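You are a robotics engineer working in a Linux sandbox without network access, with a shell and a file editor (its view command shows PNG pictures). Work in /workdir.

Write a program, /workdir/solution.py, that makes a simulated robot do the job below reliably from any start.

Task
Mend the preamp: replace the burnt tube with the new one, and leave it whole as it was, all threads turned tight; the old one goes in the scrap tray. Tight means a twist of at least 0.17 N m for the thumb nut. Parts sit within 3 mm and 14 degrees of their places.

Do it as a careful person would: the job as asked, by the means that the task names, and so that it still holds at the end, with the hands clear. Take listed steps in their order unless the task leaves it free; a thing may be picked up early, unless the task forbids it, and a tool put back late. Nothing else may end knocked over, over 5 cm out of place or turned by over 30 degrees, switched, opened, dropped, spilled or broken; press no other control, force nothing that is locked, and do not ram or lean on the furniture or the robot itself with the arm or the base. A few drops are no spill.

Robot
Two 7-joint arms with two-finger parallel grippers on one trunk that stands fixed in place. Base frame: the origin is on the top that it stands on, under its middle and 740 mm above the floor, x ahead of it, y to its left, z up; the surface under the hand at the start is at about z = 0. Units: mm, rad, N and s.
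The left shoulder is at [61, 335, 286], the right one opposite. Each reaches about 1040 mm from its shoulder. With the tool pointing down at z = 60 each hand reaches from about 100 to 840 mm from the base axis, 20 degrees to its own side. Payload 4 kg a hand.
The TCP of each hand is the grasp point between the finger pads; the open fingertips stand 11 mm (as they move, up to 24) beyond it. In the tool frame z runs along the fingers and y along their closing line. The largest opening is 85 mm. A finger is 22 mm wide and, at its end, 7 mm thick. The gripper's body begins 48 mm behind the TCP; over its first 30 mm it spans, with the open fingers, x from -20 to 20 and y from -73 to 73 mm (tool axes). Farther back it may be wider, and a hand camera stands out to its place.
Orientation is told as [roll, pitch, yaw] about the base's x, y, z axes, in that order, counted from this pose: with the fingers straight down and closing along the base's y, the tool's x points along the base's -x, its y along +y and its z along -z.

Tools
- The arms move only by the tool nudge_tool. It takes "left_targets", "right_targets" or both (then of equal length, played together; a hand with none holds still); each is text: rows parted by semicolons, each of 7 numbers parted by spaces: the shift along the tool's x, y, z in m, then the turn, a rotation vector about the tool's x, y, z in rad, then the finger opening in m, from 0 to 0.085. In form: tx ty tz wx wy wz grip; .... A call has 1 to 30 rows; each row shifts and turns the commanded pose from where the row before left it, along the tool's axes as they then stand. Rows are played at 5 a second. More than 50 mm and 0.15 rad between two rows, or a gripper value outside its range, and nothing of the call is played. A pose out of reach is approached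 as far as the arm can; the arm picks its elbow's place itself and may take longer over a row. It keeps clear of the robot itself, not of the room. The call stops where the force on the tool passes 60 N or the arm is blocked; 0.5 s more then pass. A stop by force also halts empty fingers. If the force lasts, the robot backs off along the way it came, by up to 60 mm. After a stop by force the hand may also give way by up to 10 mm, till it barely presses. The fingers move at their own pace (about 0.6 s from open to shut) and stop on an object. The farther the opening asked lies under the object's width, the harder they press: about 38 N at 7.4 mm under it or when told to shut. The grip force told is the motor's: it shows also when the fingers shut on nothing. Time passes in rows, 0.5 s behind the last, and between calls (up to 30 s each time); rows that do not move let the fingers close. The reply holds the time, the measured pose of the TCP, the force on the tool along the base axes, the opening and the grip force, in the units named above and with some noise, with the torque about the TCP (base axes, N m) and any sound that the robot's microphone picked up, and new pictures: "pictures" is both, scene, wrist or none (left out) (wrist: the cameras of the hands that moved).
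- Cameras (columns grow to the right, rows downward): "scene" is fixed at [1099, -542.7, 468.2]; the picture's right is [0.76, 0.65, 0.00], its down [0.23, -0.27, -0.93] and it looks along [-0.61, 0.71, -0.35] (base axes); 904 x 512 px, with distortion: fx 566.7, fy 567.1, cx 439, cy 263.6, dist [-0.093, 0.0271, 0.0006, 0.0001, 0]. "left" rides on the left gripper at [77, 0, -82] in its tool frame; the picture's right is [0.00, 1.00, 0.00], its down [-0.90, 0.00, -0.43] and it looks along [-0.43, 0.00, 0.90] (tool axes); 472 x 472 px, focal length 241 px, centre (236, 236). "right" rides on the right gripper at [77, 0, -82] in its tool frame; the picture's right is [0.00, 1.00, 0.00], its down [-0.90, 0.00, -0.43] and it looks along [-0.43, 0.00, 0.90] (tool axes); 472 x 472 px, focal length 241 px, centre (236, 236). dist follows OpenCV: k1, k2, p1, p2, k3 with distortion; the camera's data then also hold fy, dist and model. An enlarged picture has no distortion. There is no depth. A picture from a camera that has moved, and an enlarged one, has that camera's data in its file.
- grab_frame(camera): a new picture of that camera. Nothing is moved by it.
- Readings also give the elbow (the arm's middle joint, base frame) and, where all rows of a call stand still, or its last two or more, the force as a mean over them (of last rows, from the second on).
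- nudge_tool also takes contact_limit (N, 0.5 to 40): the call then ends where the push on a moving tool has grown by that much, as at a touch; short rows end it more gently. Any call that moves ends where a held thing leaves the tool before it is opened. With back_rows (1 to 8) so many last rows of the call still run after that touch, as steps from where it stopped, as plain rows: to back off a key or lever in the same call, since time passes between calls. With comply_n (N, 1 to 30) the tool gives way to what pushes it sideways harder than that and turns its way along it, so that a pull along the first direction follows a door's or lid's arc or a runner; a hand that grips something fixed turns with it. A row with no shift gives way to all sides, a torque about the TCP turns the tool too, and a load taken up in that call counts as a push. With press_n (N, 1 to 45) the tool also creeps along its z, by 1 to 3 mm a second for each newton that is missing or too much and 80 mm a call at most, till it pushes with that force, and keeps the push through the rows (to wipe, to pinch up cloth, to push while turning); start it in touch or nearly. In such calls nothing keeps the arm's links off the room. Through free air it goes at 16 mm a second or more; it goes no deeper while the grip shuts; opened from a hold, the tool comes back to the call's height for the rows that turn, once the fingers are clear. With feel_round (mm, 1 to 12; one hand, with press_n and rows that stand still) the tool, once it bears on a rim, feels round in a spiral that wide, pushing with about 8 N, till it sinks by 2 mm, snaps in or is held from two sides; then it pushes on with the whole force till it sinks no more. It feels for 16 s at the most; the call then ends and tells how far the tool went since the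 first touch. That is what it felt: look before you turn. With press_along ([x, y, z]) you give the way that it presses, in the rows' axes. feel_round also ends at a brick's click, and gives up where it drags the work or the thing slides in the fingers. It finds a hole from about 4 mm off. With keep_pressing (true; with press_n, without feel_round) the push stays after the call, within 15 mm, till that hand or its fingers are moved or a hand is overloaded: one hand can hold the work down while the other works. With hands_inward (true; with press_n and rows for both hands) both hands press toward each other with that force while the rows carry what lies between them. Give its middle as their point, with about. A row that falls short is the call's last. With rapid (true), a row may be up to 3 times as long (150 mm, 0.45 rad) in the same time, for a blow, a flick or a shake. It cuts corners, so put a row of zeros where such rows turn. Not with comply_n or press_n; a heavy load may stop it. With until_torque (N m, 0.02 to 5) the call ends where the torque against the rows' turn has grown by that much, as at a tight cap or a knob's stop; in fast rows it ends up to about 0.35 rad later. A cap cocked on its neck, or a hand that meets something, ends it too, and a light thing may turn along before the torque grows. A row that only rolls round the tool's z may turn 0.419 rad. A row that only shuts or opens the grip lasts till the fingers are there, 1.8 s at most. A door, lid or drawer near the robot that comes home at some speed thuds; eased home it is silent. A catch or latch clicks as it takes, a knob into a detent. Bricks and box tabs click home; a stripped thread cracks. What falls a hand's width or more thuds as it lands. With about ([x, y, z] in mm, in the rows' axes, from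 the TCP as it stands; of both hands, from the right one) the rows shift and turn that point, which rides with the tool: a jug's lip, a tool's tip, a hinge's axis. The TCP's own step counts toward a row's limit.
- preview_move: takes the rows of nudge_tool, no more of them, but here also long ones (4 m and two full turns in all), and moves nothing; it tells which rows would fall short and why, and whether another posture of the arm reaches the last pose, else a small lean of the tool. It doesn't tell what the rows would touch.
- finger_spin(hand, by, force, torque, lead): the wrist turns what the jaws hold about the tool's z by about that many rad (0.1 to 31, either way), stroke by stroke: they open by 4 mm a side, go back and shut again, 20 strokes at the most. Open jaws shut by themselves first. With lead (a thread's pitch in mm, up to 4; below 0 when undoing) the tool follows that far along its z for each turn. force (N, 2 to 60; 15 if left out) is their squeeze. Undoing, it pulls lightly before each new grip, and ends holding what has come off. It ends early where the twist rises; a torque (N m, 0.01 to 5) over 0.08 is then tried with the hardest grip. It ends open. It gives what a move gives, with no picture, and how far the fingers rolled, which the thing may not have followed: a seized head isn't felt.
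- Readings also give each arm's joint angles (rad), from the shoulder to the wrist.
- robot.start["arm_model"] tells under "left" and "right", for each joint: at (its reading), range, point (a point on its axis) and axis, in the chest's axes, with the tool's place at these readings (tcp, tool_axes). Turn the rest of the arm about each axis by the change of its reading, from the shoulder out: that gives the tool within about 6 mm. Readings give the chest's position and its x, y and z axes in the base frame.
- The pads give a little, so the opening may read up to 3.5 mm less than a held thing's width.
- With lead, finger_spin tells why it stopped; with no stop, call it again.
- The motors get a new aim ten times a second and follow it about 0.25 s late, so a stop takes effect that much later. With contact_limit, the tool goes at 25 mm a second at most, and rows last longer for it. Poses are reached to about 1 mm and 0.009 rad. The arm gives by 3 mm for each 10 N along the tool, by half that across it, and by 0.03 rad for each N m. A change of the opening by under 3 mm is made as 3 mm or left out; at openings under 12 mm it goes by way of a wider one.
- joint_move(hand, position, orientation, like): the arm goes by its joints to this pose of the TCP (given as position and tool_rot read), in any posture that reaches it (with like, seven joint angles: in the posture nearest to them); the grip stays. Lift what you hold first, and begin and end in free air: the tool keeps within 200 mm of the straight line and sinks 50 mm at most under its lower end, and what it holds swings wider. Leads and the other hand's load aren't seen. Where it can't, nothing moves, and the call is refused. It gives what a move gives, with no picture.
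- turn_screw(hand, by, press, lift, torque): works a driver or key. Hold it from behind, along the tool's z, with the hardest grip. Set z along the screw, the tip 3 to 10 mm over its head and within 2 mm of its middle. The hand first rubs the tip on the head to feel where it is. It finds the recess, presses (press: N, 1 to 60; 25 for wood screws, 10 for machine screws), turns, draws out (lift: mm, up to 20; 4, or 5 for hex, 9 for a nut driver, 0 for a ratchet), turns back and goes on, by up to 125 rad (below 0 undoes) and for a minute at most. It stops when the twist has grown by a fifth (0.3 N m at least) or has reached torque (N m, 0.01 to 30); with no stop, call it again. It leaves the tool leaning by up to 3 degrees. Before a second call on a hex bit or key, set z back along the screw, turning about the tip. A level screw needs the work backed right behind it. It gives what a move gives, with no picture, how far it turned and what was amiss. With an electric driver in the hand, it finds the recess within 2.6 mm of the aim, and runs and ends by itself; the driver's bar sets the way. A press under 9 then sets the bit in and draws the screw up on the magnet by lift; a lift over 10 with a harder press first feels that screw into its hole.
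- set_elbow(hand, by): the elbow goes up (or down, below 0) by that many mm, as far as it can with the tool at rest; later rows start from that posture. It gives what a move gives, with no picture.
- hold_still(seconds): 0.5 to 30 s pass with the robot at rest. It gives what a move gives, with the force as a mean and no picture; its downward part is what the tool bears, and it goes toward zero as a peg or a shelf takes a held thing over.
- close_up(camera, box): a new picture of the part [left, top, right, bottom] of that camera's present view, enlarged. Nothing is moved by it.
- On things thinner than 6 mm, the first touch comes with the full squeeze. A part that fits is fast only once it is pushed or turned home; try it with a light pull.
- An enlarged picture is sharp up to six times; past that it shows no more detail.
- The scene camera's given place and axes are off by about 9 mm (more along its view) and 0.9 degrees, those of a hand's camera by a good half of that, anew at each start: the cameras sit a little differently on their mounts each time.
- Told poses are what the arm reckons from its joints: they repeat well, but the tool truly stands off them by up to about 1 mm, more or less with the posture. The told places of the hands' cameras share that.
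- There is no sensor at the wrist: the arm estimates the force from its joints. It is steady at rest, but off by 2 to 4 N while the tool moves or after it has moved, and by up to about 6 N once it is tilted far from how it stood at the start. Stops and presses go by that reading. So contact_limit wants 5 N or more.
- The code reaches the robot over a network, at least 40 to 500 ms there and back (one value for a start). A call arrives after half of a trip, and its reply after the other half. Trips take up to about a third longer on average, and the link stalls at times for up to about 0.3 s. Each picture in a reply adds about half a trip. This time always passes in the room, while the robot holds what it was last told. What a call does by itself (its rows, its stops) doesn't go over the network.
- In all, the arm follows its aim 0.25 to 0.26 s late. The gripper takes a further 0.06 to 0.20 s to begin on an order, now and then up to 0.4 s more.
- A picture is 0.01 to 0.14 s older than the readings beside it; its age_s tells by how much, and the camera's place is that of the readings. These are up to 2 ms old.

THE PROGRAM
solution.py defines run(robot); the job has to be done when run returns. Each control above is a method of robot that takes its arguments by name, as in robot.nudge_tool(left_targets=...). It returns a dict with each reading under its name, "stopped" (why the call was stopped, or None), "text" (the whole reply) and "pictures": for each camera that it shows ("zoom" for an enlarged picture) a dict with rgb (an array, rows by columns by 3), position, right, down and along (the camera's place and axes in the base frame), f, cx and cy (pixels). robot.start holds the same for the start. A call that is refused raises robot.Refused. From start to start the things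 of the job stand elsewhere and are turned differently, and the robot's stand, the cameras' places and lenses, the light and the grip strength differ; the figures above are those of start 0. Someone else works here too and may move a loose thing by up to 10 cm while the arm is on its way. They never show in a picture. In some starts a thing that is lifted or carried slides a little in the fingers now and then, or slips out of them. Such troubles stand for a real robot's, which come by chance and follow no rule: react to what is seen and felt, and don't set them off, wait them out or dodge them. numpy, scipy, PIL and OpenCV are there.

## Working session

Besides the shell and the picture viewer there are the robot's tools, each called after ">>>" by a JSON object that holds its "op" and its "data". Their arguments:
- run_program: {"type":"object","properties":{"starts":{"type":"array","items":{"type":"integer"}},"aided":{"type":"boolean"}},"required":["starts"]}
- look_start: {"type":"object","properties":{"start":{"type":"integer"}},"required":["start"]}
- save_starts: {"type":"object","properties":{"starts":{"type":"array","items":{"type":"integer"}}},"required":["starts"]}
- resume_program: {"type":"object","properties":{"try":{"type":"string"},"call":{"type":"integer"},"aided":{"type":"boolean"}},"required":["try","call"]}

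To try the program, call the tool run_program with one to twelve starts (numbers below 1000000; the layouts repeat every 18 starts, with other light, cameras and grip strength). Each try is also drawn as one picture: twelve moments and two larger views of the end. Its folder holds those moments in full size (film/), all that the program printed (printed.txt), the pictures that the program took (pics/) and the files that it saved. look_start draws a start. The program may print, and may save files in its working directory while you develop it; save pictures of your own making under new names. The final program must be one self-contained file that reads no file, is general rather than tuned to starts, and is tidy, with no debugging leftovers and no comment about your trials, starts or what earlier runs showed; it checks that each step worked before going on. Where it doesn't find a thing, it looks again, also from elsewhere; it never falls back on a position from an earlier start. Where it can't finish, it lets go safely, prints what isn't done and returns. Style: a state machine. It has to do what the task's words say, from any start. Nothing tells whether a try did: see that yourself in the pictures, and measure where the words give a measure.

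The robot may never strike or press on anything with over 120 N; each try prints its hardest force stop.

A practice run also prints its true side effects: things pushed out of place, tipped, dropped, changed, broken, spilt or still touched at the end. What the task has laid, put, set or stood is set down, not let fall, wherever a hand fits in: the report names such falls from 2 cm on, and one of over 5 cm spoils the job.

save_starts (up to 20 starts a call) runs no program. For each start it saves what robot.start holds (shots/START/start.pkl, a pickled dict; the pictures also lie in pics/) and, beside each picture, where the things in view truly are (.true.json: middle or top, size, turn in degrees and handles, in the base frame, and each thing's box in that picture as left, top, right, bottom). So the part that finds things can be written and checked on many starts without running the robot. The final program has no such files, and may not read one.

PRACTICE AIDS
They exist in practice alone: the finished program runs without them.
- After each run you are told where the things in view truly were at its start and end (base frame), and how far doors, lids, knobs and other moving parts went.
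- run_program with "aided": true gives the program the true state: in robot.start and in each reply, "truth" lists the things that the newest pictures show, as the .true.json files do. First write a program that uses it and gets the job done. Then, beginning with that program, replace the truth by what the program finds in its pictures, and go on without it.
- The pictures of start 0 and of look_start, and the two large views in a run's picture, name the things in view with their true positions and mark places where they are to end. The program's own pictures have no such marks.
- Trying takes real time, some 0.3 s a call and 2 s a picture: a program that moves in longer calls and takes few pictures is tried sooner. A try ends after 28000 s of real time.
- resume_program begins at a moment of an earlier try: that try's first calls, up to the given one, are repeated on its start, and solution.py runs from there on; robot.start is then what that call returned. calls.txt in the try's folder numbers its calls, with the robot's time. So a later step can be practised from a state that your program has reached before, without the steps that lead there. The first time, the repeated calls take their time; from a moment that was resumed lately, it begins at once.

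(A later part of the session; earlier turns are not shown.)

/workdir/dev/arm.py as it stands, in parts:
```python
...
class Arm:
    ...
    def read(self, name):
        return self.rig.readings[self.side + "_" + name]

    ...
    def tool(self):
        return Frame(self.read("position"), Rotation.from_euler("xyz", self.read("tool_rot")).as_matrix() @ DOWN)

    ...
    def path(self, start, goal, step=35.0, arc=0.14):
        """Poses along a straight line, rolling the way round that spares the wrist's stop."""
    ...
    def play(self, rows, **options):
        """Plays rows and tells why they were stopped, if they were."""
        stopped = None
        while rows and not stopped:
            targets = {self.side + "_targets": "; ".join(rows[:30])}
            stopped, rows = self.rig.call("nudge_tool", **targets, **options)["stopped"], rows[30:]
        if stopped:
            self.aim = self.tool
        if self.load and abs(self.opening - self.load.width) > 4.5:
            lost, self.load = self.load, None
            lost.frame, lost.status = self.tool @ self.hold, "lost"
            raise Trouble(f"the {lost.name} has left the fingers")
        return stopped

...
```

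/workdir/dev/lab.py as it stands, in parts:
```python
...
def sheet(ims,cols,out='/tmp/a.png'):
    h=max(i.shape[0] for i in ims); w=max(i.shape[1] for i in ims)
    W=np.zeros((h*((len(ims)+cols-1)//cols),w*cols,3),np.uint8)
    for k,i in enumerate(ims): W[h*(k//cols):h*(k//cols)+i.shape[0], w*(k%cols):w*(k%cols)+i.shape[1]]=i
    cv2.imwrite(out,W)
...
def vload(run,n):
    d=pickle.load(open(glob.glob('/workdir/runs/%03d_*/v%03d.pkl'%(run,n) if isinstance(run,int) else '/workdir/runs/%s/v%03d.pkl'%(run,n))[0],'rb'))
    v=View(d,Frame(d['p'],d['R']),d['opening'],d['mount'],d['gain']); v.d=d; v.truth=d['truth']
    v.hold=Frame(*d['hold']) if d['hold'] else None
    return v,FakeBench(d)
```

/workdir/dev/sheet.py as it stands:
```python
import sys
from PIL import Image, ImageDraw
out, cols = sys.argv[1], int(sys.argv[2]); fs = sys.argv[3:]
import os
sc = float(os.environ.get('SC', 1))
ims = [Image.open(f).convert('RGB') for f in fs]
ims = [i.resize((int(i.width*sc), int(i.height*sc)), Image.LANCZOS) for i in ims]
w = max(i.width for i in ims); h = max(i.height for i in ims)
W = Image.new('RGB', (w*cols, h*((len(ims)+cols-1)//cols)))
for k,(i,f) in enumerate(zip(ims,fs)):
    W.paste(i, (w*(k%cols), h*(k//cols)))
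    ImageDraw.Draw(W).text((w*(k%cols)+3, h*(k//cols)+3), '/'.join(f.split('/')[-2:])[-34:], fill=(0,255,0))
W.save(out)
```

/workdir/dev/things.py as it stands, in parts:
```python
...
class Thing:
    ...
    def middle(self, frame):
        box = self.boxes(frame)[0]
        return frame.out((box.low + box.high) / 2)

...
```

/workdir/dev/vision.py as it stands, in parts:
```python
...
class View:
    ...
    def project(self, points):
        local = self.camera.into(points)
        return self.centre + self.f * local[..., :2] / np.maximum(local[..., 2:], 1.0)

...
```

View /tmp/a.png

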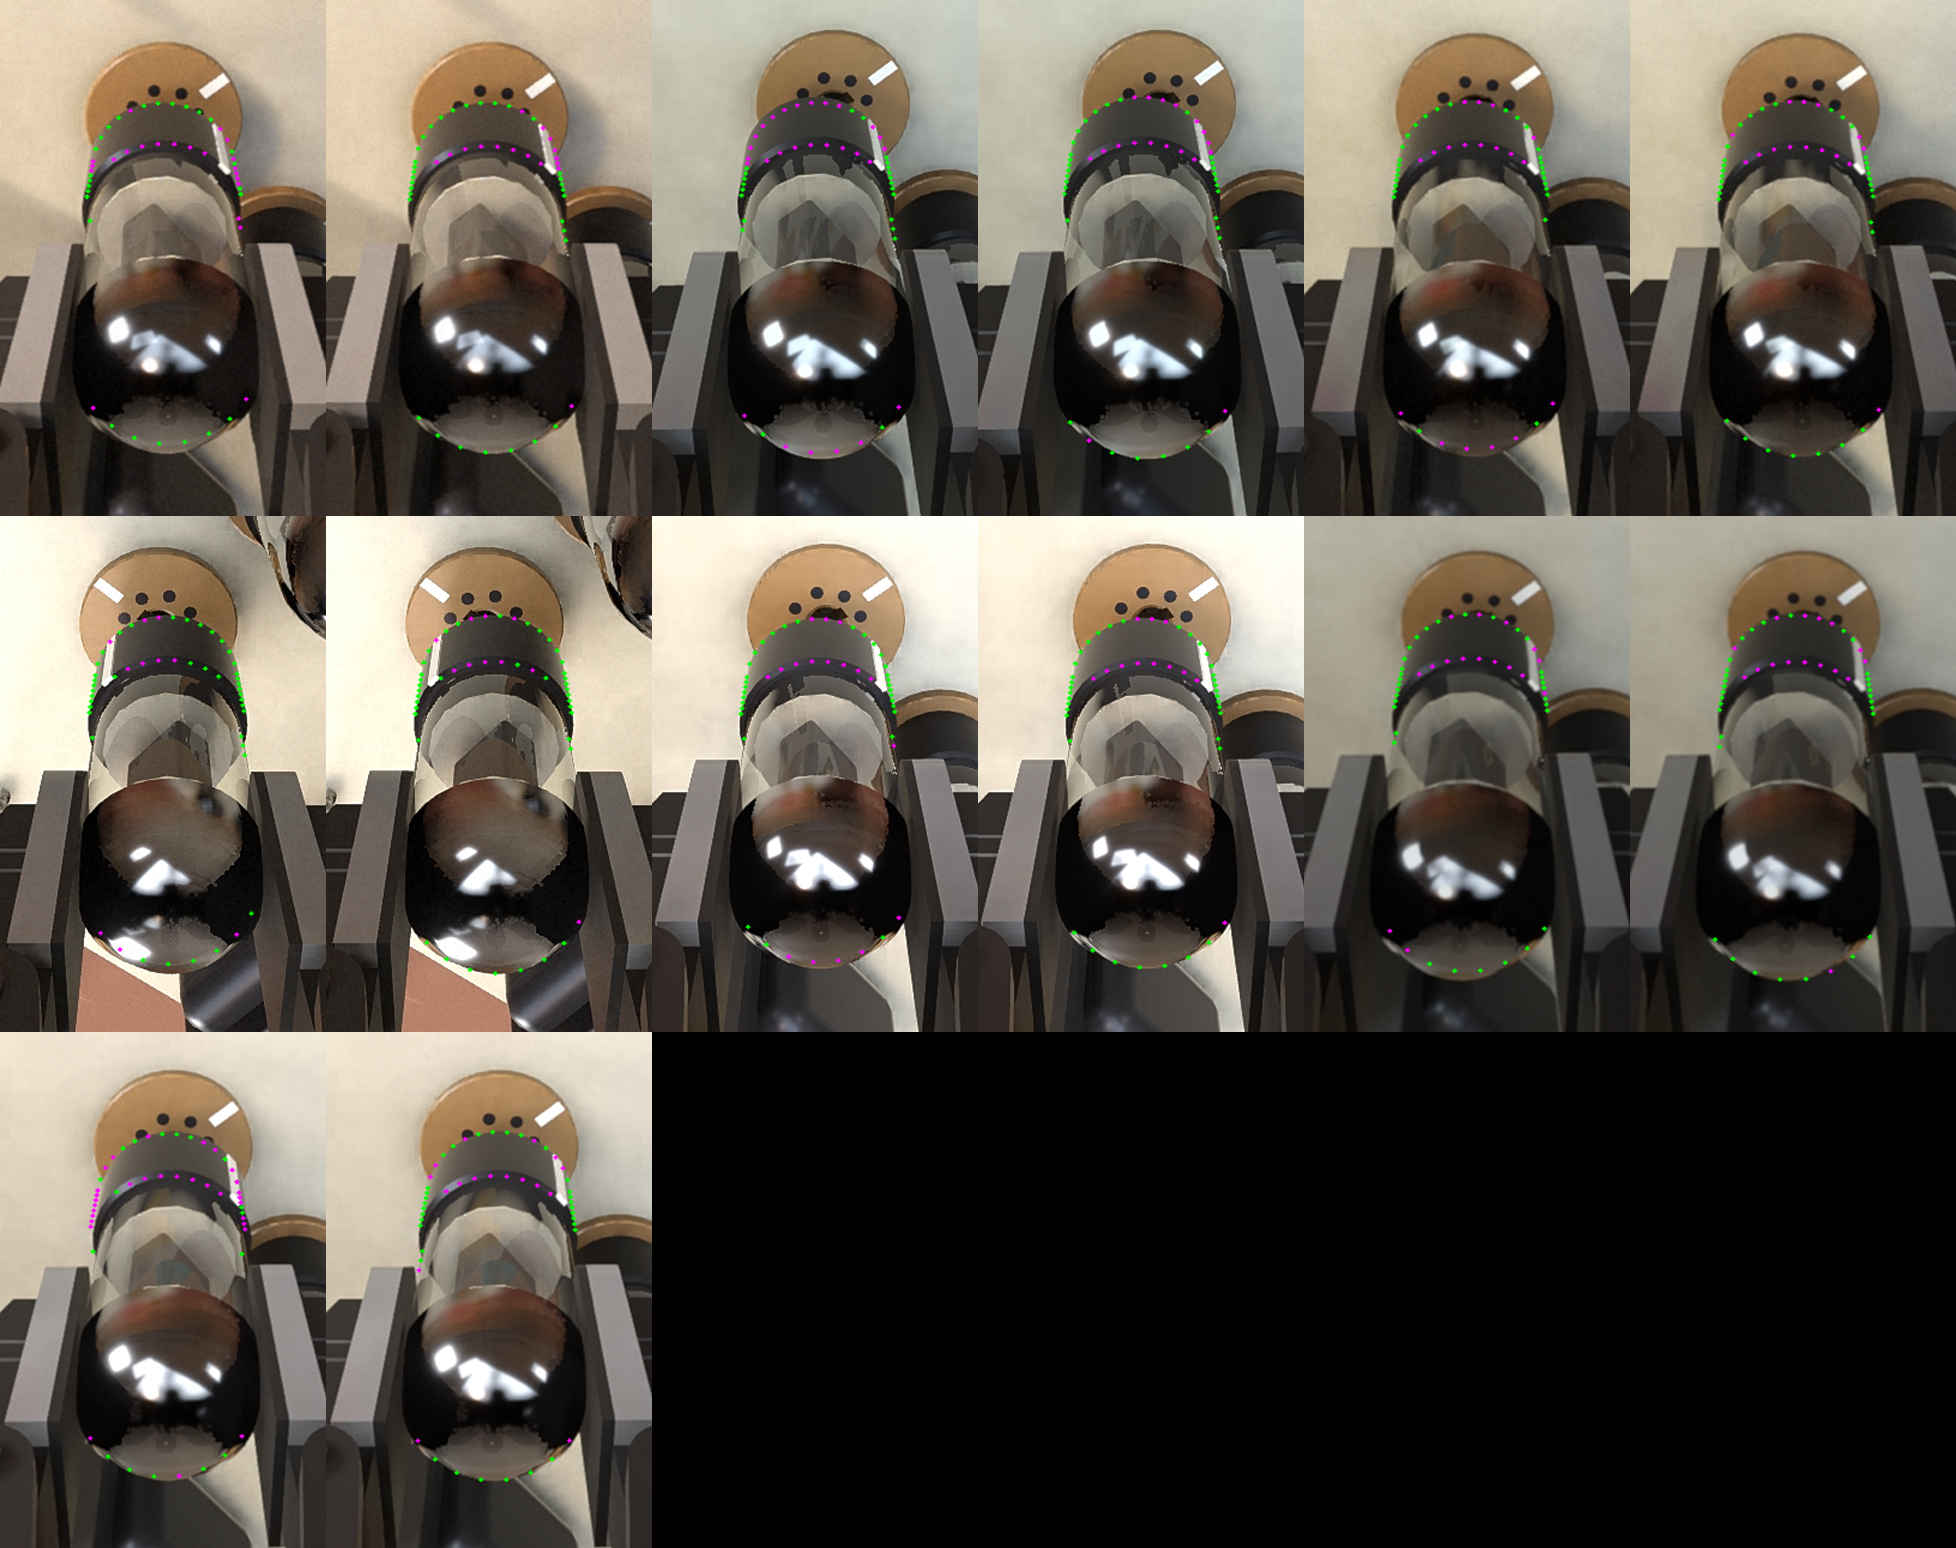

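```bash
cd /workdir/runs && SC=0.7 python3 /workdir/dev/sheet.py /tmp/a.png 5 028_start1/f03[5-7]* 028_start1/f07[5-8]* 028_start2/f08[7-9]* 028_start16/f03[4-6]* 028_start16/f00[5-7]* 028_start3/f00[5-8]*
```

```text
(no output)
```

View /tmp/a.png

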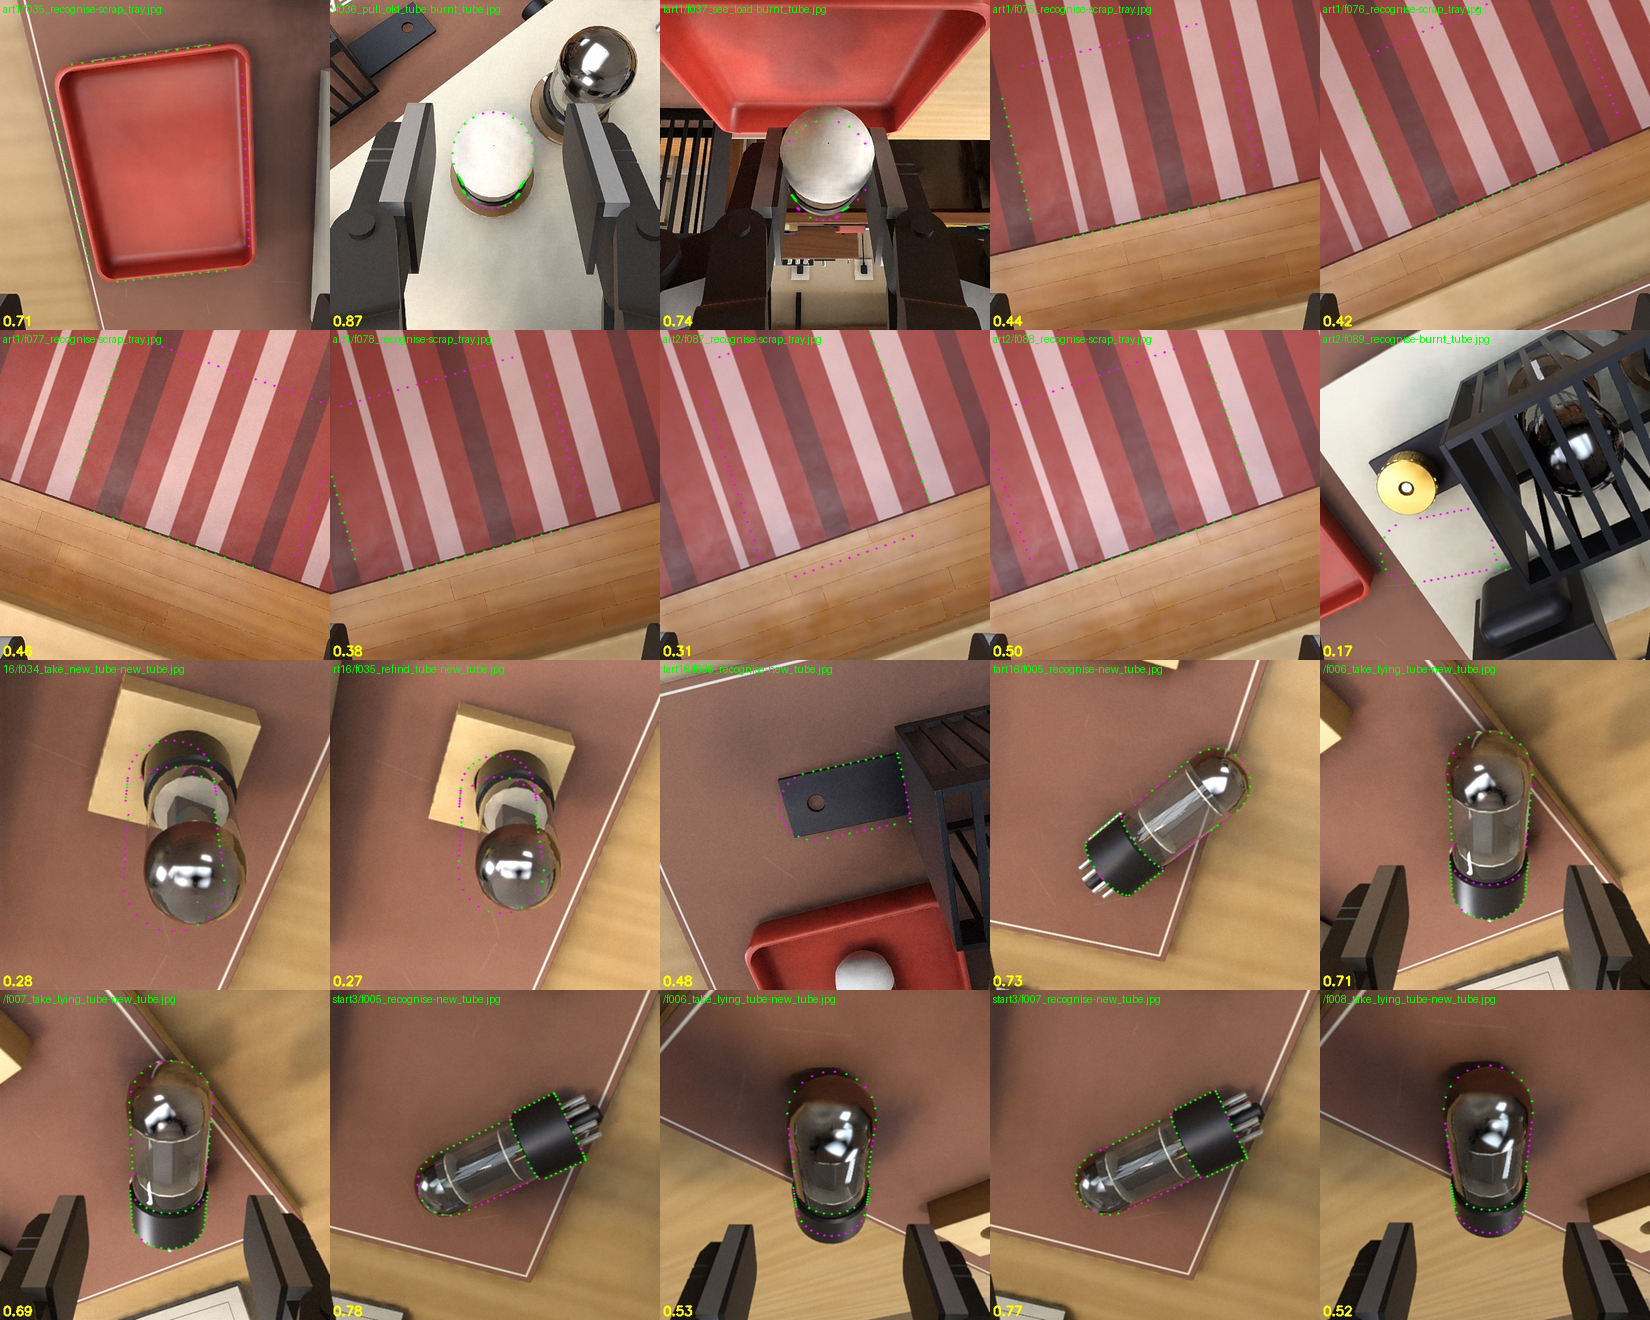

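```bash
cd /workdir/runs && tr_() { awk -v a=$2 -v b=$3 '{n=substr($1,2)+0; if (n>=a && n<=b) print}' $1/trace.txt | cut -c1-${4:-420} | sed 's/nudge_tool//'; echo; }; tr_ 028_start1 146 149; tr_ 028_start2 190 194; tr_ 028_start2 228 232; tr_ 028_start5 38 43;  tr_ 028_start5 191 195; tr_ 028_start7 14 17; tr_ 028_start9 24 28
```

```text
c146 t480.6  right 21 {} p [543.   92.7 170.8] yaw -0.70 tilt 0.86 off [0.6 0.4 3.2] 0.009 F [-0.7  0.7  0.2] Mz -0.06 o 37.1 g 0.1 j [ 0.99  1.05 -0.23  0.96  1.02  1.53 -2.09] | 
c148 t482.3  right 2 {} p [546.6  93.4 171.3] yaw -0.70 tilt 0.86 off [1.6 0.4 3.7] 0.009 F [-1.8  1.4 -0.4] Mz -0.11 o 37.1 g 0.1 j [ 0.99  1.05 -0.23  0.95  1.02  1.53 -2.08] | 
c149 t487.4  right 21 {} p [ 519.3 -489.8  350.2] yaw -0.00 tilt 0.00 off [-0.7  0.2  0.2] 0.005 F [-0.4  0.5 -0.9] Mz 0.05 o 37.1 g 0.0 j [-0.66  0.47 -0.56  1.17  0.25  1.56  0.14] | 

c190 t525.6  right 2 {} p [541.8  43.5 119. ] yaw -0.70 tilt 0.86 off [3.  3.5 2.4] 0.013 F [3.  4.9 2.6] Mz -0.08 o 27.2 g 38.0 j [ 1.2   1.    0.31  1.25  0.66  1.13 -2.06] | 
c191 t528.0  right 9 {} p [540.7  41.  141.1] yaw -0.69 tilt 0.86 off [2.  1.  2.5] 0.013 F [1.7 2.8 1.9] Mz -0.20 o 27.2 g 37.5 j [ 1.2   0.97  0.31  1.24  0.66  1.17 -2.03] | 
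c192 t534.7  right 30 {} p [540.7 233.   76.7] yaw 3.12 tilt 0.71 off [3.2 1.7 2.9] 0.010 F [0.2 1.1 0.4] Mz 0.02 o 27.2 g 37.7 j [ 0.96  1.1  -0.33  1.09  1.2   1.    1.33] | 
c193 t535.5  right 1 {} p [540.8 232.8  77.1] yaw 3.12 tilt 0.71 off [3.3 1.5 3.3] 0.011 F [0.2 1.1 0.2] Mz 0.08 o 27.2 g 37.3 j [ 0.96  1.1  -0.34  1.09  1.2   1.    1.33] | 
c194 t536.8  right 4 {} p [537.9 231.3  73.9] yaw 3.14 tilt 0.71 off [0.4 0.  0.2] 0.006 F [0.9 1.8 0. ] Mz 0.11 o 27.2 g 37.9 j [ 0.97  1.1  -0.33  1.1   1.21  1.    1.33] | 

c228 t598.7  right 2 {} p [556.4  35.1 135.8] yaw 0.91 tilt 0.01 off [-0.1  0.   0. ] 0.000 F [-0.9  1.4 -0.9] Mz 0.19 o 34.8 g 0.1 j [ 0.54  0.9  -0.22  1.03  0.19  1.24  0.16] | 
c229 t600.2  right 5 {} p [557.1  37.5 180. ] yaw 0.91 tilt 0.02 off [ 0.6  2.4 -0.8] 0.009 F [-0.8 -0.1  0.3] Mz 0.04 o 34.8 g 0.0 j [ 0.55  0.87 -0.22  0.93  0.18  1.37  0.17] | 
c230 t604.6  right 19 {} p [ 522.4 -487.4  353.4] yaw -0.00 tilt 0.01 off [2.4 2.6 3.4] 0.010 F [-1.5  1.7 -0.4] Mz 0.13 o 34.8 g 0.1 j [-0.29  0.43  0.06  1.17 -0.02  1.55  0.34] | 
c231 t608.9  left 17 {} p [665.4 111.  137.8] yaw 1.57 tilt 0.01 off [-0.3  0.  -1. ] 0.008 F [-1.2 -0.5  2.2] Mz -0.15 o 68.0 g 0.1 j [ 0.32  0.95 -0.07  0.89  0.06  1.31 -1.95] | 

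c38 t82.3  right 2 {} p [ 604.5 -102.4   66.8] yaw 1.82 tilt 1.30 off [ 0.   0.2 -1. ] 0.002 F [ 2.1 -1.1 -0.1] Mz 0.51 o 41.6 g 0.0 j [-0.52  1.75 -1.4   1.03  0.28  1.24  1.73] | 
c39 t84.3  right 7 {} p [ 604.1 -102.5  137.9] yaw 1.82 tilt 1.30 off [-0.4  0.1  0. ] 0.002 F [ 2.  -2.5 -1.2] Mz 0.29 o 41.6 g 0.0 j [-0.54  1.63 -1.42  1.09  0.23  1.24  1.65] | 
c40 t88.7  right 19 {} p [ 520.7 -490.9  348.3] yaw 0.00 tilt 0.00 off [ 0.7 -0.9 -1.7] 0.005 F [ 0.5 -0.6 -0.5] Mz 0.12 o 41.6 g 0.0 j [-0.75  0.53 -0.77  1.16  0.35  1.58  0.07] | 
c41 t93.9  left 20 {} p [519.7 -20.4 117.4] yaw -0.79 tilt 0.01 off [-3.4 -1.4  2.4] 0.006 F [ 0.5 -0.4 -0.4] Mz -0.09 o 35.6 g 0.0 j [ 0.39  0.87 -0.52  1.25  0.42  1.12 -0.15] | 
c42 t95.3  left 4 {} p [523.9 -18.4 114.4] yaw -0.78 tilt 0.01 off [ 0.8  0.6 -0.6] 0.007 F [-0.2 -0.1 -0.7] Mz -0.14 o 35.6 g 0.0 j [ 0.39  0.88 -0.51  1.25  0.42  1.12 -0.15] | 

c191 t543.8  right 2 {} p [438.8  65.4 133.1] yaw 1.72 tilt 0.01 off [ 0.   0.  -0.1] 0.000 F [ 0.5 -0.4  0.6] Mz 0.16 o 34.7 g 0.0 j [ 0.5   0.81 -0.58  1.36  0.46  1.12  0.58] | 
c192 t545.3  right 5 {} p [437.9  66.7 177.9] yaw 1.73 tilt 0.02 off [-0.9  1.3 -0.3] 0.013 F [ 0.2 -0.4  0.3] Mz 0.04 o 34.7 g 0.0 j [ 0.5   0.76 -0.6   1.28  0.42  1.24  0.61] | 
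c193 t549.9  right 20 {} p [ 523.8 -487.2  351. ] yaw 0.01 tilt 0.01 off [3.8 2.8 1. ] 0.011 F [ 1.5 -0.5  1.4] Mz 0.24 o 34.7 g 0.1 j [-0.42  0.44 -0.16  1.15  0.07  1.56  0.28] | 
c194 t554.0  left 15 {} p [534.2 126.  139.7] yaw -0.78 tilt 0.01 off [-0.6 -1.5  0.5] 0.004 F [1.  0.  1.2] Mz -0.30 o 68.4 g 0.1 j [ 0.2   0.68 -0.36  1.5   0.27  1.01  0.15] | 

c14 t40.4  right 19 {} p [535.3  48.7 287.1] yaw -0.42 tilt 0.01 off [ 0.6 -1.3 -2.9] 0.007 F [-0.3 -0.4 -1.2] Mz -0.10 o 85.3 g 0.0 j [ 0.61  0.78 -0.17  0.76  0.12  1.61 -1.15] | 
c16 t43.8  right 11 {} p [536.1  47.6 217. ] yaw 0.68 tilt 0.01 off [ 1.4 -2.3 -3. ] 0.008 F [ 0.3  0.1 -0.6] Mz -0.07 o 85.3 g 0.1 j [ 0.52  0.83 -0.38  0.94  0.28  1.42 -0.14] | 
c17 t45.5  right 5 {} p [535.3  47.6 350.1] yaw 0.68 tilt 0.01 off [-0.8  0.   0.1] 0.001 F [ 0.   0.7 -1.2] Mz 0.04 o 85.3 g 0.0 j [ 0.59  0.83 -0.35  0.48  0.27  1.86 -0.08] | 

c24 t65.9  right 14 {} p [ 520.2 -490.5  350.3] yaw 0.00 tilt 0.00 off [ 0.2 -0.5  0.3] 0.004 F [ 3.   1.3 -0.8] Mz 0.21 o 85.1 g 0.0 j [-0.51  0.44 -0.29  1.17  0.12  1.54  0.25] | 
c25 t72.8  left 27 {} p [ 419.2 -195.3   80.2] yaw -3.13 tilt 0.51 off [ 3.5 -0.9  1.4] 0.009 F [-0.4  1.3  0.1] Mz 0.04 o 47.3 g 0.0 j [ 0.87  0.99 -0.64  1.37  1.22  1.11  1.19] | 
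c27 t74.7  left 2 {} p [ 418.2 -194.8   80.8] yaw -3.13 tilt 0.56 off [ 3.5 -0.5  2. ] 0.005 F [-0.8  0.4 -2.1] Mz 0.06 o 37.2 g 0.0 j [ 0.9   0.99 -0.61  1.4   1.25  1.11  1.14] | 
c28 t80.0  left 19 {} p [ 426.6 -194.6  259.4] yaw -0.97 tilt 0.00 off [-0.5 -0.3 -0.6] 0.008 F [ 1.7  0.1 -1.7] Mz 0.07 o 84.7 g 0.1 j [ 0.81  0.94 -0.59  0.61  0.47  1.67 -0.16] | 
```

```bash
cd /workdir/runs && cat > /workdir/dev/tr.sh <<'E'
#!/bin/bash
awk -v a=$2 -v b=$3 '{n=substr($1,2)+0; if (n>=a && n<=b) print}' /workdir/runs/$1/trace.txt | sed 's/nudge_tool//; s/the force on the tool changed by as much as was asked/touch/' | cut -c1-${4:-200}; echo
E
chmod +x /workdir/dev/tr.sh; T=/workdir/dev/tr.sh; sed -n 5,22p 028_start1/log.txt | cut -c1-150; $T 028_start1 30 46 140; sed -n 5,16p 028_start16/log.txt| cut -c1-150; $T 028_start16 28 39 140; sed -n 5,14p 028_start10/log.txt| cut -c1-150; $T 028_start10 26 39
```

```text
   fit004 v004 recognise:scrap_tray 0.92 [-0.3  1.2  0. ] [ 0.   0.  -0.2] 
c19 t48 fetch_new_tube
   fit005 v008 recognise:new_tube 0.86 [ 1.6 -2.7 -0.2] [ 1.   2.3 -0. ] 
   fit006 v009 take_lying_tube:new_tube 0.78 [-0.49  0.36 -1.57 -1.55 -1.28]
   fit007 v009 take_lying_tube:new_tube 0.65 [ 0.91 -0.11  1.44  0.38  0.54]
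c30 t72 set_down_new_tube right
   fit008 v010 see_load:new_tube 0.94 [ 2.7  0.1 -0.5] [-0.3 16.3 -0.5] 
   c36 right [ 561.8 -151.2   81. ] [-0.3  0.6  2.4] 27.2  stopped in row 8 (right hand): touch
   !! c37 the new tube did not get down onto its place
c37 t84 set_down_new_tube right
   fit009 v011 see_load:new_tube 0.94 [-2.3 -0.2 -2.4] [  0.2 -12.4   0.2] 
   c42 right [ 561.2 -149.3   67.4] [-2.   0.6  2.2] 27.2  stopped in row 17 (right hand): touch
c44 t97 unscrew_nut right thumb nut
   fit010 v012 see_preamp:preamp 0.82 [-0.58  1.74  0.52]
   fit011 v013 see_nut_on_stud 0.79 [-0.22 -0.36 -0.32 -0.12  0.06 80.74]
   fit012 v013 see_nut_on_stud:right_thumb_nut 0.96 [ 0.04 -0.4 ]
   fit013 v014 see_nut_on_stud 0.92 [ 0.12  0.46  0.39 -0.05 -0.37 82.64]
   fit014 v014 see_nut_on_stud:right_thumb_nut 0.99 [-0.58 -0.44]
c30 t71.8  right 2 {} p [ 595.5 -219.8   41.5] yaw 1.74 tilt 0.25 off [ 1.5 -0.3 -0.5] 0.006 F [-0.5 -1.  -0.4] Mz 0.00 o 27.2 g 41.3 j [ 0.
c31 t75.4  right 14 {} p [ 563.3 -153.8   98. ] yaw 1.76 tilt 1.29 off [ 1.7 -1.  -0.3] 0.006 F [ 0.3  2.2 -0.2] Mz -0.15 o 27.2 g 41.2 j [-
c33 t78.0  right 4 {} p [ 562.6 -152.4   86.7] yaw 1.73 tilt 1.00 off [ 1.3 -1.1 -0.2] 0.005 F [-0.2  1.9  0. ] Mz 0.03 o 27.2 g 41.2 j [-0.
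c34 t79.3  right 2 {} p [ 562.8 -152.5   86.7] yaw 1.73 tilt 1.01 off [ 1.5 -1.2 -0.2] 0.003 F [-0.2  1.9 -0.1] Mz 0.03 o 27.2 g 41.2 j [-0.
c35 t80.5  right 2 {} p [ 561.3 -151.3   86.6] yaw 1.73 tilt 1.01 off [ 1.4 -1.2 -0.4] 0.003 F [-0.3  0.8 -1.2] Mz -0.02 o 27.2 g 41.1 j [-0
c36 t82.9  right 17 {'contact_limit': 7.0} p [ 561.8 -151.2   81. ] yaw 1.73 tilt 1.01 off [ 1.9 -1.1 18. ] 0.003 F [-0.3  0.6  2.4] Mz 0.05
c37 t84.2  right 3 {} p [ 561.3 -151.2  100.4] yaw 1.73 tilt 1.01 off [-0.5 -0.  -0.6] 0.001 F [-0.9  0.  -1.8] Mz -0.24 o 27.2 g 40.5 j [-0
c38 t85.9  right 4 {} p [ 561.3 -151.1   99.2] yaw 1.73 tilt 1.01 off [-0.1  0.2  0.2] 0.002 F [-1.   0.5 -1.7] Mz -0.17 o 27.2 g 40.8 j [-0
c40 t88.4  right 3 {} p [ 561.  -149.5   85.3] yaw 1.73 tilt 1.22 off [-0.2  0.2 -0.4] 0.006 F [0.5 1.1 0.7] Mz -0.04 o 27.2 g 40.4 j [-0.72
c41 t89.6  right 2 {} p [ 561.  -149.5   85.4] yaw 1.73 tilt 1.22 off [-0.2  0.3 -0.4] 0.005 F [0.5 1.  0.6] Mz -0.05 o 27.2 g 41.1 j [-0.72
c42 t93.8  right 17 {'contact_limit': 7.0} p [ 561.2 -149.3   67.4] yaw 1.73 tilt 1.22 off [0.  0.5 5.7] 0.005 F [-2.   0.6  2.2] Mz -0.17 o
c43 t95.2  right 2 {} p [ 561.  -149.4   66.6] yaw 1.73 tilt 1.22 off [-0.2 -0.1 -0.8] 0.002 F [-1.6  0.2  0.1] Mz -0.13 o 42.2 g 0.1 j [-0.
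c44 t97.4  right 7 {} p [ 561.2 -149.7  136.8] yaw 1.73 tilt 1.22 off [ 0.  -0.4 -0.6] 0.000 F [0.1 1.2 0. ] Mz -0.23 o 42.2 g 0.0 j [-0.73 
c45 t102.0  right 19 {} p [ 520.  -490.4  349.8] yaw -0.00 tilt 0.01 off [ 0.  -0.4 -0.2] 0.008 F [-0.9  1.2 -1.3] Mz -0.02 o 42.2 g 0.0 j [
c46 t107.6  left 20 {} p [554.7 -34.4 112.8] yaw -1.57 tilt 0.01 off [-0.5  0.6 -2.2] 0.005 F [3.1 0.5 2. ] Mz 0.24 o 36.5 g 0.1 j [ 0.39  0

   fit004 v004 recognise:scrap_tray 0.51 [-2.8 -1.3  0. ] [0.  0.  2.7] 
c19 t48 fetch_new_tube
   fit005 v008 recognise:new_tube 0.73 [ 0.5 -2.7  3.7] [ 5.  -1.3 -0. ] 
   fit006 v009 take_lying_tube:new_tube 0.71 [-0.24  1.01 -0.64 -0.09 -2.27]
   fit007 v009 take_lying_tube:new_tube 0.69 [-0.52 -0.13 -0.96 -0.49 -1.91]
c30 t72 set_down_new_tube right
   fit008 v010 see_load:new_tube 0.81 [ 2.6 -0.1  0.5] [ 0.1 10.6  0.2] 
   c36 right [ 563.1 -201.2   72. ] [-1.6  2.3  1.9] 26.9  stopped in row 15 (right hand): touch
c38 t90 unscrew_nut right thumb nut
   fit009 v011 see_preamp:preamp 0.66 [-0.82  0.71 -0.  ]
   fit010 v012 see_nut_on_stud 0.72 [ 0.09 -1.39 -0.83 -0.19  0.17 80.57]
   fit011 v012 see_nut_on_stud:right_thumb_nut 0.99 [ 1.34 -1.01]
c28 t69.3  right 11 {'contact_limit': 9.0} p [ 485.9 -234.4   34.3] yaw -0.62 tilt 0.36 off [ 2.2 -0.8  0.5] 0.008 F [-0.8 -0.8  1.9] Mz -0.
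c29 t70.9  right 2 {} p [ 486.9 -234.    35.2] yaw -0.62 tilt 0.36 off [ 3.2 -0.4  1.4] 0.008 F [0.8 1.3 3.6] Mz 0.09 o 26.9 g 33.3 j [-0.06
c30 t72.2  right 2 {} p [ 484.9 -234.5   45. ] yaw -0.62 tilt 0.36 off [ 1.2 -0.9 -0.8] 0.008 F [ 0.8  0.  -0.8] Mz -0.27 o 26.9 g 32.6 j [-
c31 t77.6  right 23 {} p [ 564.3 -203.2   98.9] yaw 1.76 tilt 1.31 off [ 1.1 -0.6 -0.7] 0.003 F [-0.5  1.1 -1.3] Mz -0.07 o 26.9 g 32.3 j [-
c33 t80.1  right 3 {} p [ 565.  -203.4   87.7] yaw 1.76 tilt 1.12 off [ 1.8 -1.1 -0.3] 0.003 F [-0.2  0.7 -1.3] Mz 0.26 o 26.9 g 32.7 j [-0.
c34 t81.3  right 2 {} p [ 565.  -203.4   87.7] yaw 1.76 tilt 1.12 off [ 1.8 -1.1 -0.3] 0.003 F [ 0.   0.7 -1.3] Mz 0.29 o 26.9 g 32.9 j [-0.
c35 t82.5  right 2 {} p [ 563.1 -202.1   87.5] yaw 1.76 tilt 1.12 off [ 1.8 -0.9 -0.4] 0.004 F [-0.6  0.5 -0.7] Mz 0.07 o 26.9 g 32.7 j [-0.
c36 t86.3  right 16 {'contact_limit': 7.0} p [ 563.1 -201.2   72. ] yaw 1.76 tilt 1.13 off [1.8 0.  8. ] 0.004 F [-1.6  2.3  1.9] Mz 0.01 o 
c37 t88.1  right 2 {} p [ 563.3 -201.4   71.2] yaw 1.77 tilt 1.12 off [ 0.2 -0.2 -0.8] 0.008 F [-0.6  1.2 -1.3] Mz 0.09 o 42.4 g 0.1 j [-0.7
c38 t90.3  right 7 {} p [ 562.8 -201.6  141.2] yaw 1.77 tilt 1.12 off [-0.3 -0.3 -0.8] 0.009 F [-0.5  0.9 -2.2] Mz -0.02 o 42.4 g 0.1 j [-0.
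c39 t97.2  right 29 {} p [554.9 -83.5 113. ] yaw -1.57 tilt 0.01 off [-0.6 -0.5 -2. ] 0.007 F [ 0.2 -0.6 -0.5] Mz 0.03 o 36.3 g 0.1 j [ 0.56

   fit004 v004 recognise:scrap_tray 0.61 [ 7.1 -1.7  0. ] [0.  0.  0.3] 
c19 t46 fetch_new_tube
   fit005 v008 recognise:new_tube 0.60 [ 0.9  1.1 -0.8] [ 3.4  0.2 -0. ] 
   fit006 v009 take_lying_tube:new_tube 0.55 [-0.25 -0.98  2.63  0.08 -1.14]
   fit007 v009 take_lying_tube:new_tube 0.66 [ 7.   -1.16  0.31 -1.31 -8.63]
c32 t69 set_down_new_tube right
   !! c32 there is no free way for the right hand
c32 t69 set_down_new_tube right
   !! c32 there is no free way for the right hand
c32 t69 set_down_new_tube right
c26 t60.0  right 3 {} p [ 710.  -133.6   67.3] yaw -0.14 tilt 0.16 off [ 2.5 -1.2  0.1] 0.009 F [ 0.5 -0.4  0. ] Mz 0.06 o 37.1 g 0.0 j [ 0.24  1.36 -0.25  0.23  0.18  1.71 -0.44] | 
c27 t61.1  right 2 {} p [ 707.  -132.6   67.1] yaw -0.14 tilt 0.16 off [ 2.  -1.4 -0.2] 0.011 F [ 1.2 -0.3  0.3] Mz 0.05 o 37.1 g 0.1 j [ 0.24  1.34 -0.25  0.28  0.18  1.68 -0.45] | 
c28 t62.2  right 2 {} p [ 708.4 -131.5   67.1] yaw -0.14 tilt 0.16 off [ 2.9 -0.5 -0.2] 0.008 F [ 0.6 -0.3  0.6] Mz -0.07 o 37.1 g 0.0 j [ 0.24  1.35 -0.25  0.25  0.18  1.7  -0.45] | 
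c29 t63.2  right 2 {} p [ 707.3 -132.6   67.5] yaw -0.14 tilt 0.16 off [ 2.7 -0.8  0.2] 0.009 F [ 0.7 -0.5  0.7] Mz -0.10 o 37.1 g 0.2 j [ 0.24  1.34 -0.25  0.27  0.18  1.68 -0.45] | 
c30 t66.2  right 11 {'contact_limit': 9.0} p [ 707.2 -132.9   24.7] yaw -0.14 tilt 0.16 off [ 2.6 -1.1 -0.2] 0.009 F [-0.1 -0.2  1.5] Mz 0.24 o 37.1 g 0.1 j [ 0.23  1.37 -0.25  0.34  0.18  1.59 -0.45]
c31 t67.7  right 2 {} p [ 707.5 -132.6   25.4] yaw -0.14 tilt 0.16 off [ 2.9 -0.8  0.5] 0.008 F [0.5 0.3 3. ] Mz 0.14 o 27.5 g 38.1 j [ 0.23  1.37 -0.25  0.34  0.18  1.58 -0.45] | 
c32 t68.7  right 2 {} p [ 707.4 -132.6   25.4] yaw -0.14 tilt 0.16 off [ 2.8 -0.8  0.5] 0.008 F [0.6 0.2 3.4] Mz 0.12 o 27.5 g 38.2 j [ 0.23  1.37 -0.25  0.34  0.18  1.58 -0.45] | 
c33 t72.6  right 2 {'contact_limit': 7.0} p [ 707.4 -132.7   25.3] yaw -0.14 tilt 0.16 off [ 2.8 -0.9  5.3] 0.008 F [-0.4 -0.1  2.7] Mz 0.09 o 27.5 g 38.8 j [ 0.23  1.37 -0.25  0.35  0.17  1.58 -0.45]
c34 t74.0  right 2 {} p [ 707.4 -132.8   25.2] yaw -0.14 tilt 0.16 off [ 0.  -0.1 -0.1] 0.002 F [-0.4 -0.2  1.7] Mz 0.14 o 38.0 g 0.0 j [ 0.23  1.37 -0.25  0.35  0.17  1.58 -0.45] | 
c35 t75.1  right 2 {} p [ 707.4 -132.7   25.3] yaw -0.14 tilt 0.16 off [0. 0. 0.] 0.002 F [-0.3 -0.1  1.6] Mz 0.13 o 38.0 g 0.1 j [ 0.23  1.37 -0.25  0.35  0.17  1.58 -0.45] | 
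c36 t77.4  right 2 {} p [ 707.4 -132.7   25.3] yaw -0.14 tilt 0.16 off [0. 0. 0.] 0.000 F [-0.4 -0.1  1.6] Mz 0.14 o 38.0 g 0.0 j [ 0.23  1.37 -0.25  0.35  0.17  1.58 -0.45] | 
c37 t80.8 joint_move right 1 {'hand': 'right', 'position': [520.0, -490.0, 400.0], 'orientation': [0.0, 0.0, 3.141592653589793], 'like': [-0.33, 0.6, 0.0, 0.9, 0.0, 1.6, 0.33]} p [ 519.9 -490.3  399.6
c38 t82.0  right 3 {} p [ 520.1 -489.9  349.9] yaw -0.01 tilt 0.00 off [ 0.1  0.1 -0.1] 0.007 F [-0.6 -1.4 -0.8] Mz 0.03 o 38.0 g 0.1 j [-0.43  0.43 -0.17  1.18  0.08  1.54  0.27] | 
c39 t83.5  left 4 {} p [520.1 490.  350.6] yaw -0.00 tilt 0.00 off [ 0.1 -0.   0.6] 0.005 F [1.2 1.4 1.1] Mz 0.07 o 85.3 g 0.0 j [-0.54  0.45 -0.35  1.17  0.15  1.54  0.22] | 
```

```bash
cd /workdir/runs && SC=0.7 python3 /workdir/dev/sheet.py /tmp/a.png 5 028_start1/f00[3-9]* 028_start16/f00[348]* 028_start2/f01[0-4]* 028_start10/f00[3-7]*
```

```text
(no output)
```

View /tmp/a.png

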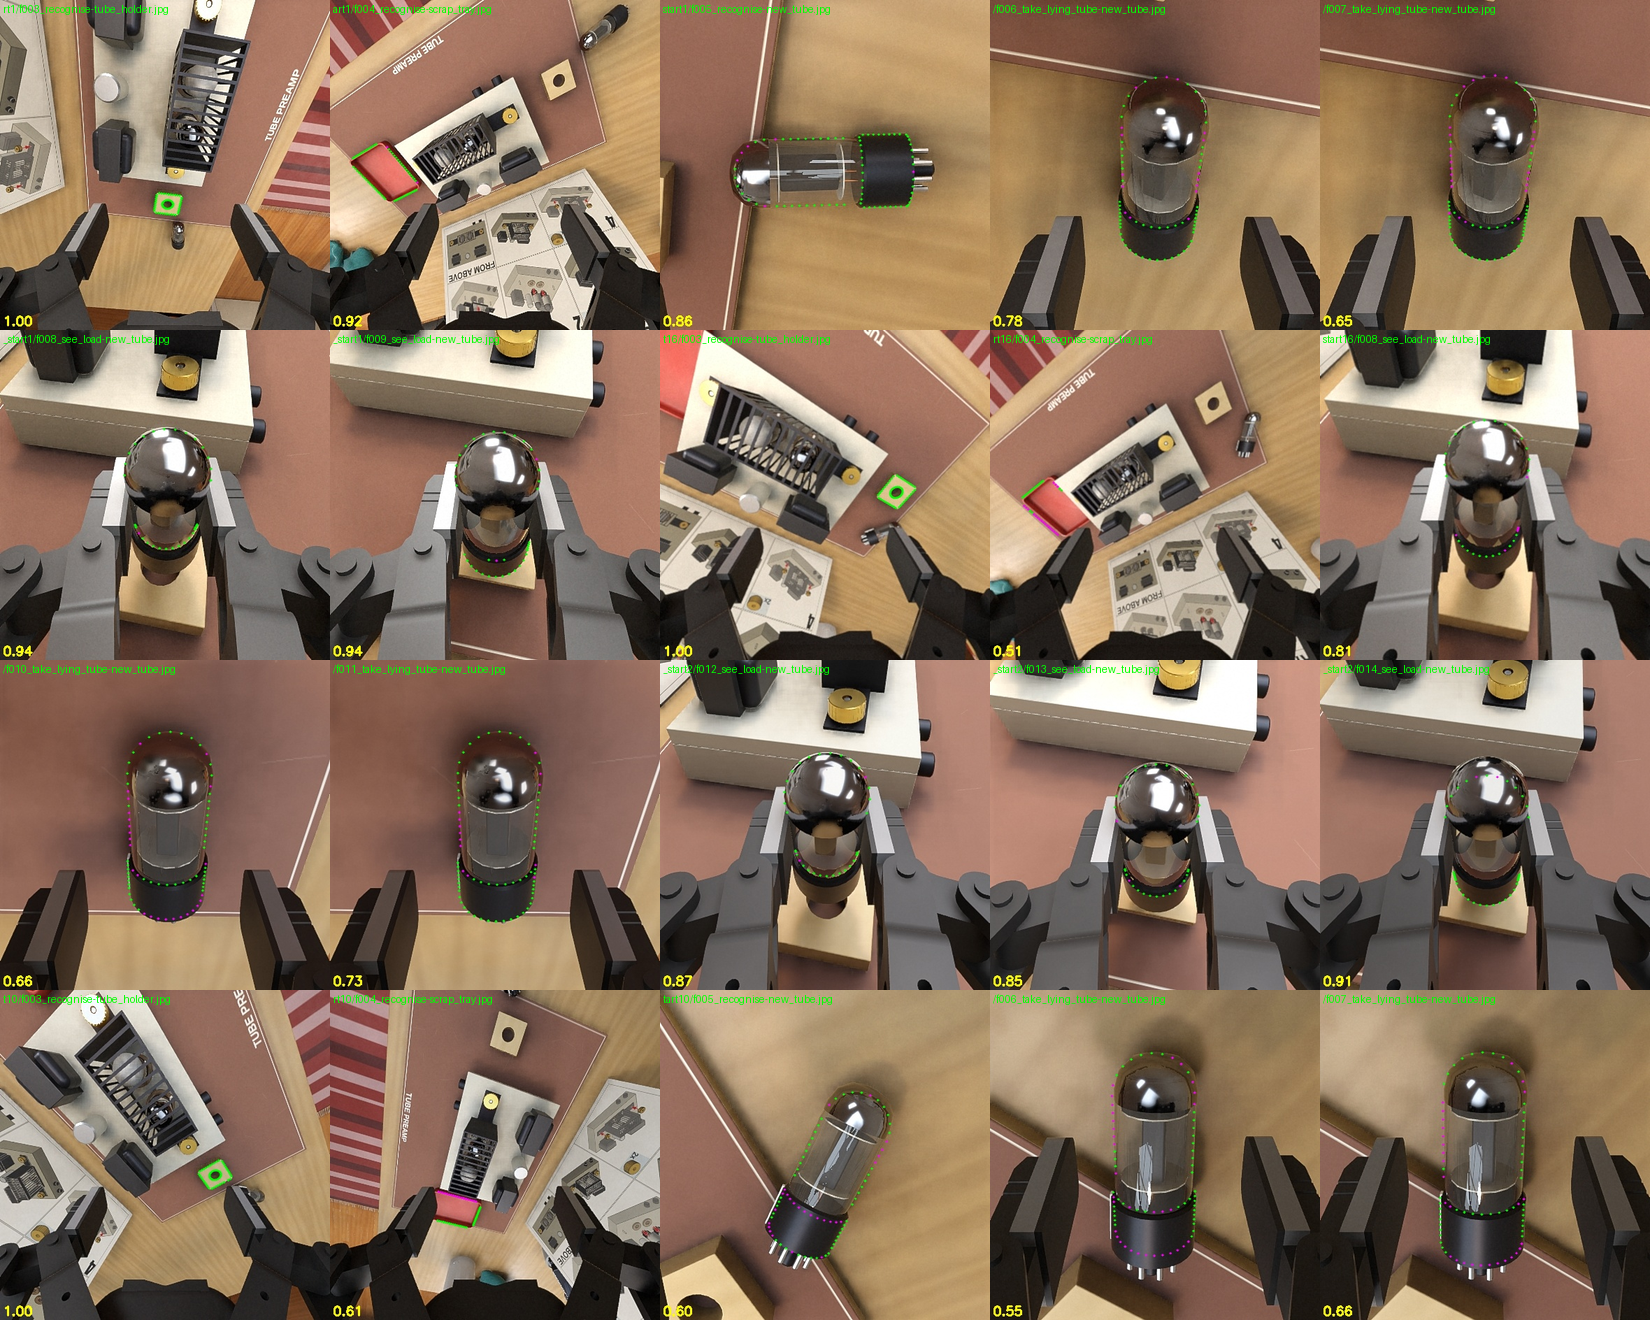

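```bash
cd /workdir/dev && cat > held.py <<'E'
exec(open('/workdir/dev/lab.py').read())
import re
def cases():
    out=[]
    for d in sorted(glob.glob('/workdir/runs/0[2-9][0-9]_start*')):
        if not os.path.exists(d+'/log.txt'): continue
        L=open(d+'/log.txt').read().split('\n'); st=None; prev=None; first=False
        for l in L:
            m=re.match(r'c\d+ t\d+ (\S+)',l)
            if m: prev,st=st,m.group(1); first=prev!=st
            m=re.match(r'\s+fit\d+ v(\d+) see_load:(new_tube|burnt_tube)',l)
            if m and first:
                first=False
                try:
                    v,b=vload(d.split('/')[-1],int(m.group(1)))
                except Exception as e: continue
                if v.hold is None: continue
                t=b.new if m.group(2)=='new_tube' else b.old; t.frame=None
                out.append((d.split('/')[-1]+':'+st[:4],v,b,t))
    return out
E
cat > /tmp/q.py <<'E'
exec(open('/workdir/dev/held.py').read())
C=cases(); print(len(C),[c[0] for c in C])
ims=[]
for n,v,b,t in C:
    if 'plug' in n: continue
    c=v.project(t.middle(v.tool@v.hold)).astype(int); im=v.image.astype(np.uint8)[:,:,::-1]
    im=cv2.copyMakeBorder(im,200,200,200,200,0)[c[1]+200-150:c[1]+200+130,c[0]+200-90:c[0]+200+90].copy(); cv2.putText(im,n[1:].replace('start',''),(2,12),0,0.4,(0,255,0)); ims.append(im)
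sheet(ims,10)
E
python3 /tmp/q.py
```

```text
33 ['021_start0:stan', '021_start0:scra', '021_start0:plug', '026_start1:stan', '026_start3:stan', '026_start3:scra', '026_start3:plug', '026_start4:stan', '026_start4:scra', '026_start4:plug', '026_start5:stan', '026_start6:stan', '026_start8:stan', '028_start1:set_', '028_start1:scra', '028_start1:plug', '028_start16:set_', '028_start16:scra', '028_start2:set_', '028_start2:set_', '028_start2:plug', '028_start3:set_', '028_start3:scra', '028_start3:plug', '028_start5:set_', '028_start5:scra', '028_start5:plug', '028_start7:set_', '028_start7:scra', '028_start7:plug', '028_start9:set_', '028_start9:scra', '028_start9:plug']
```

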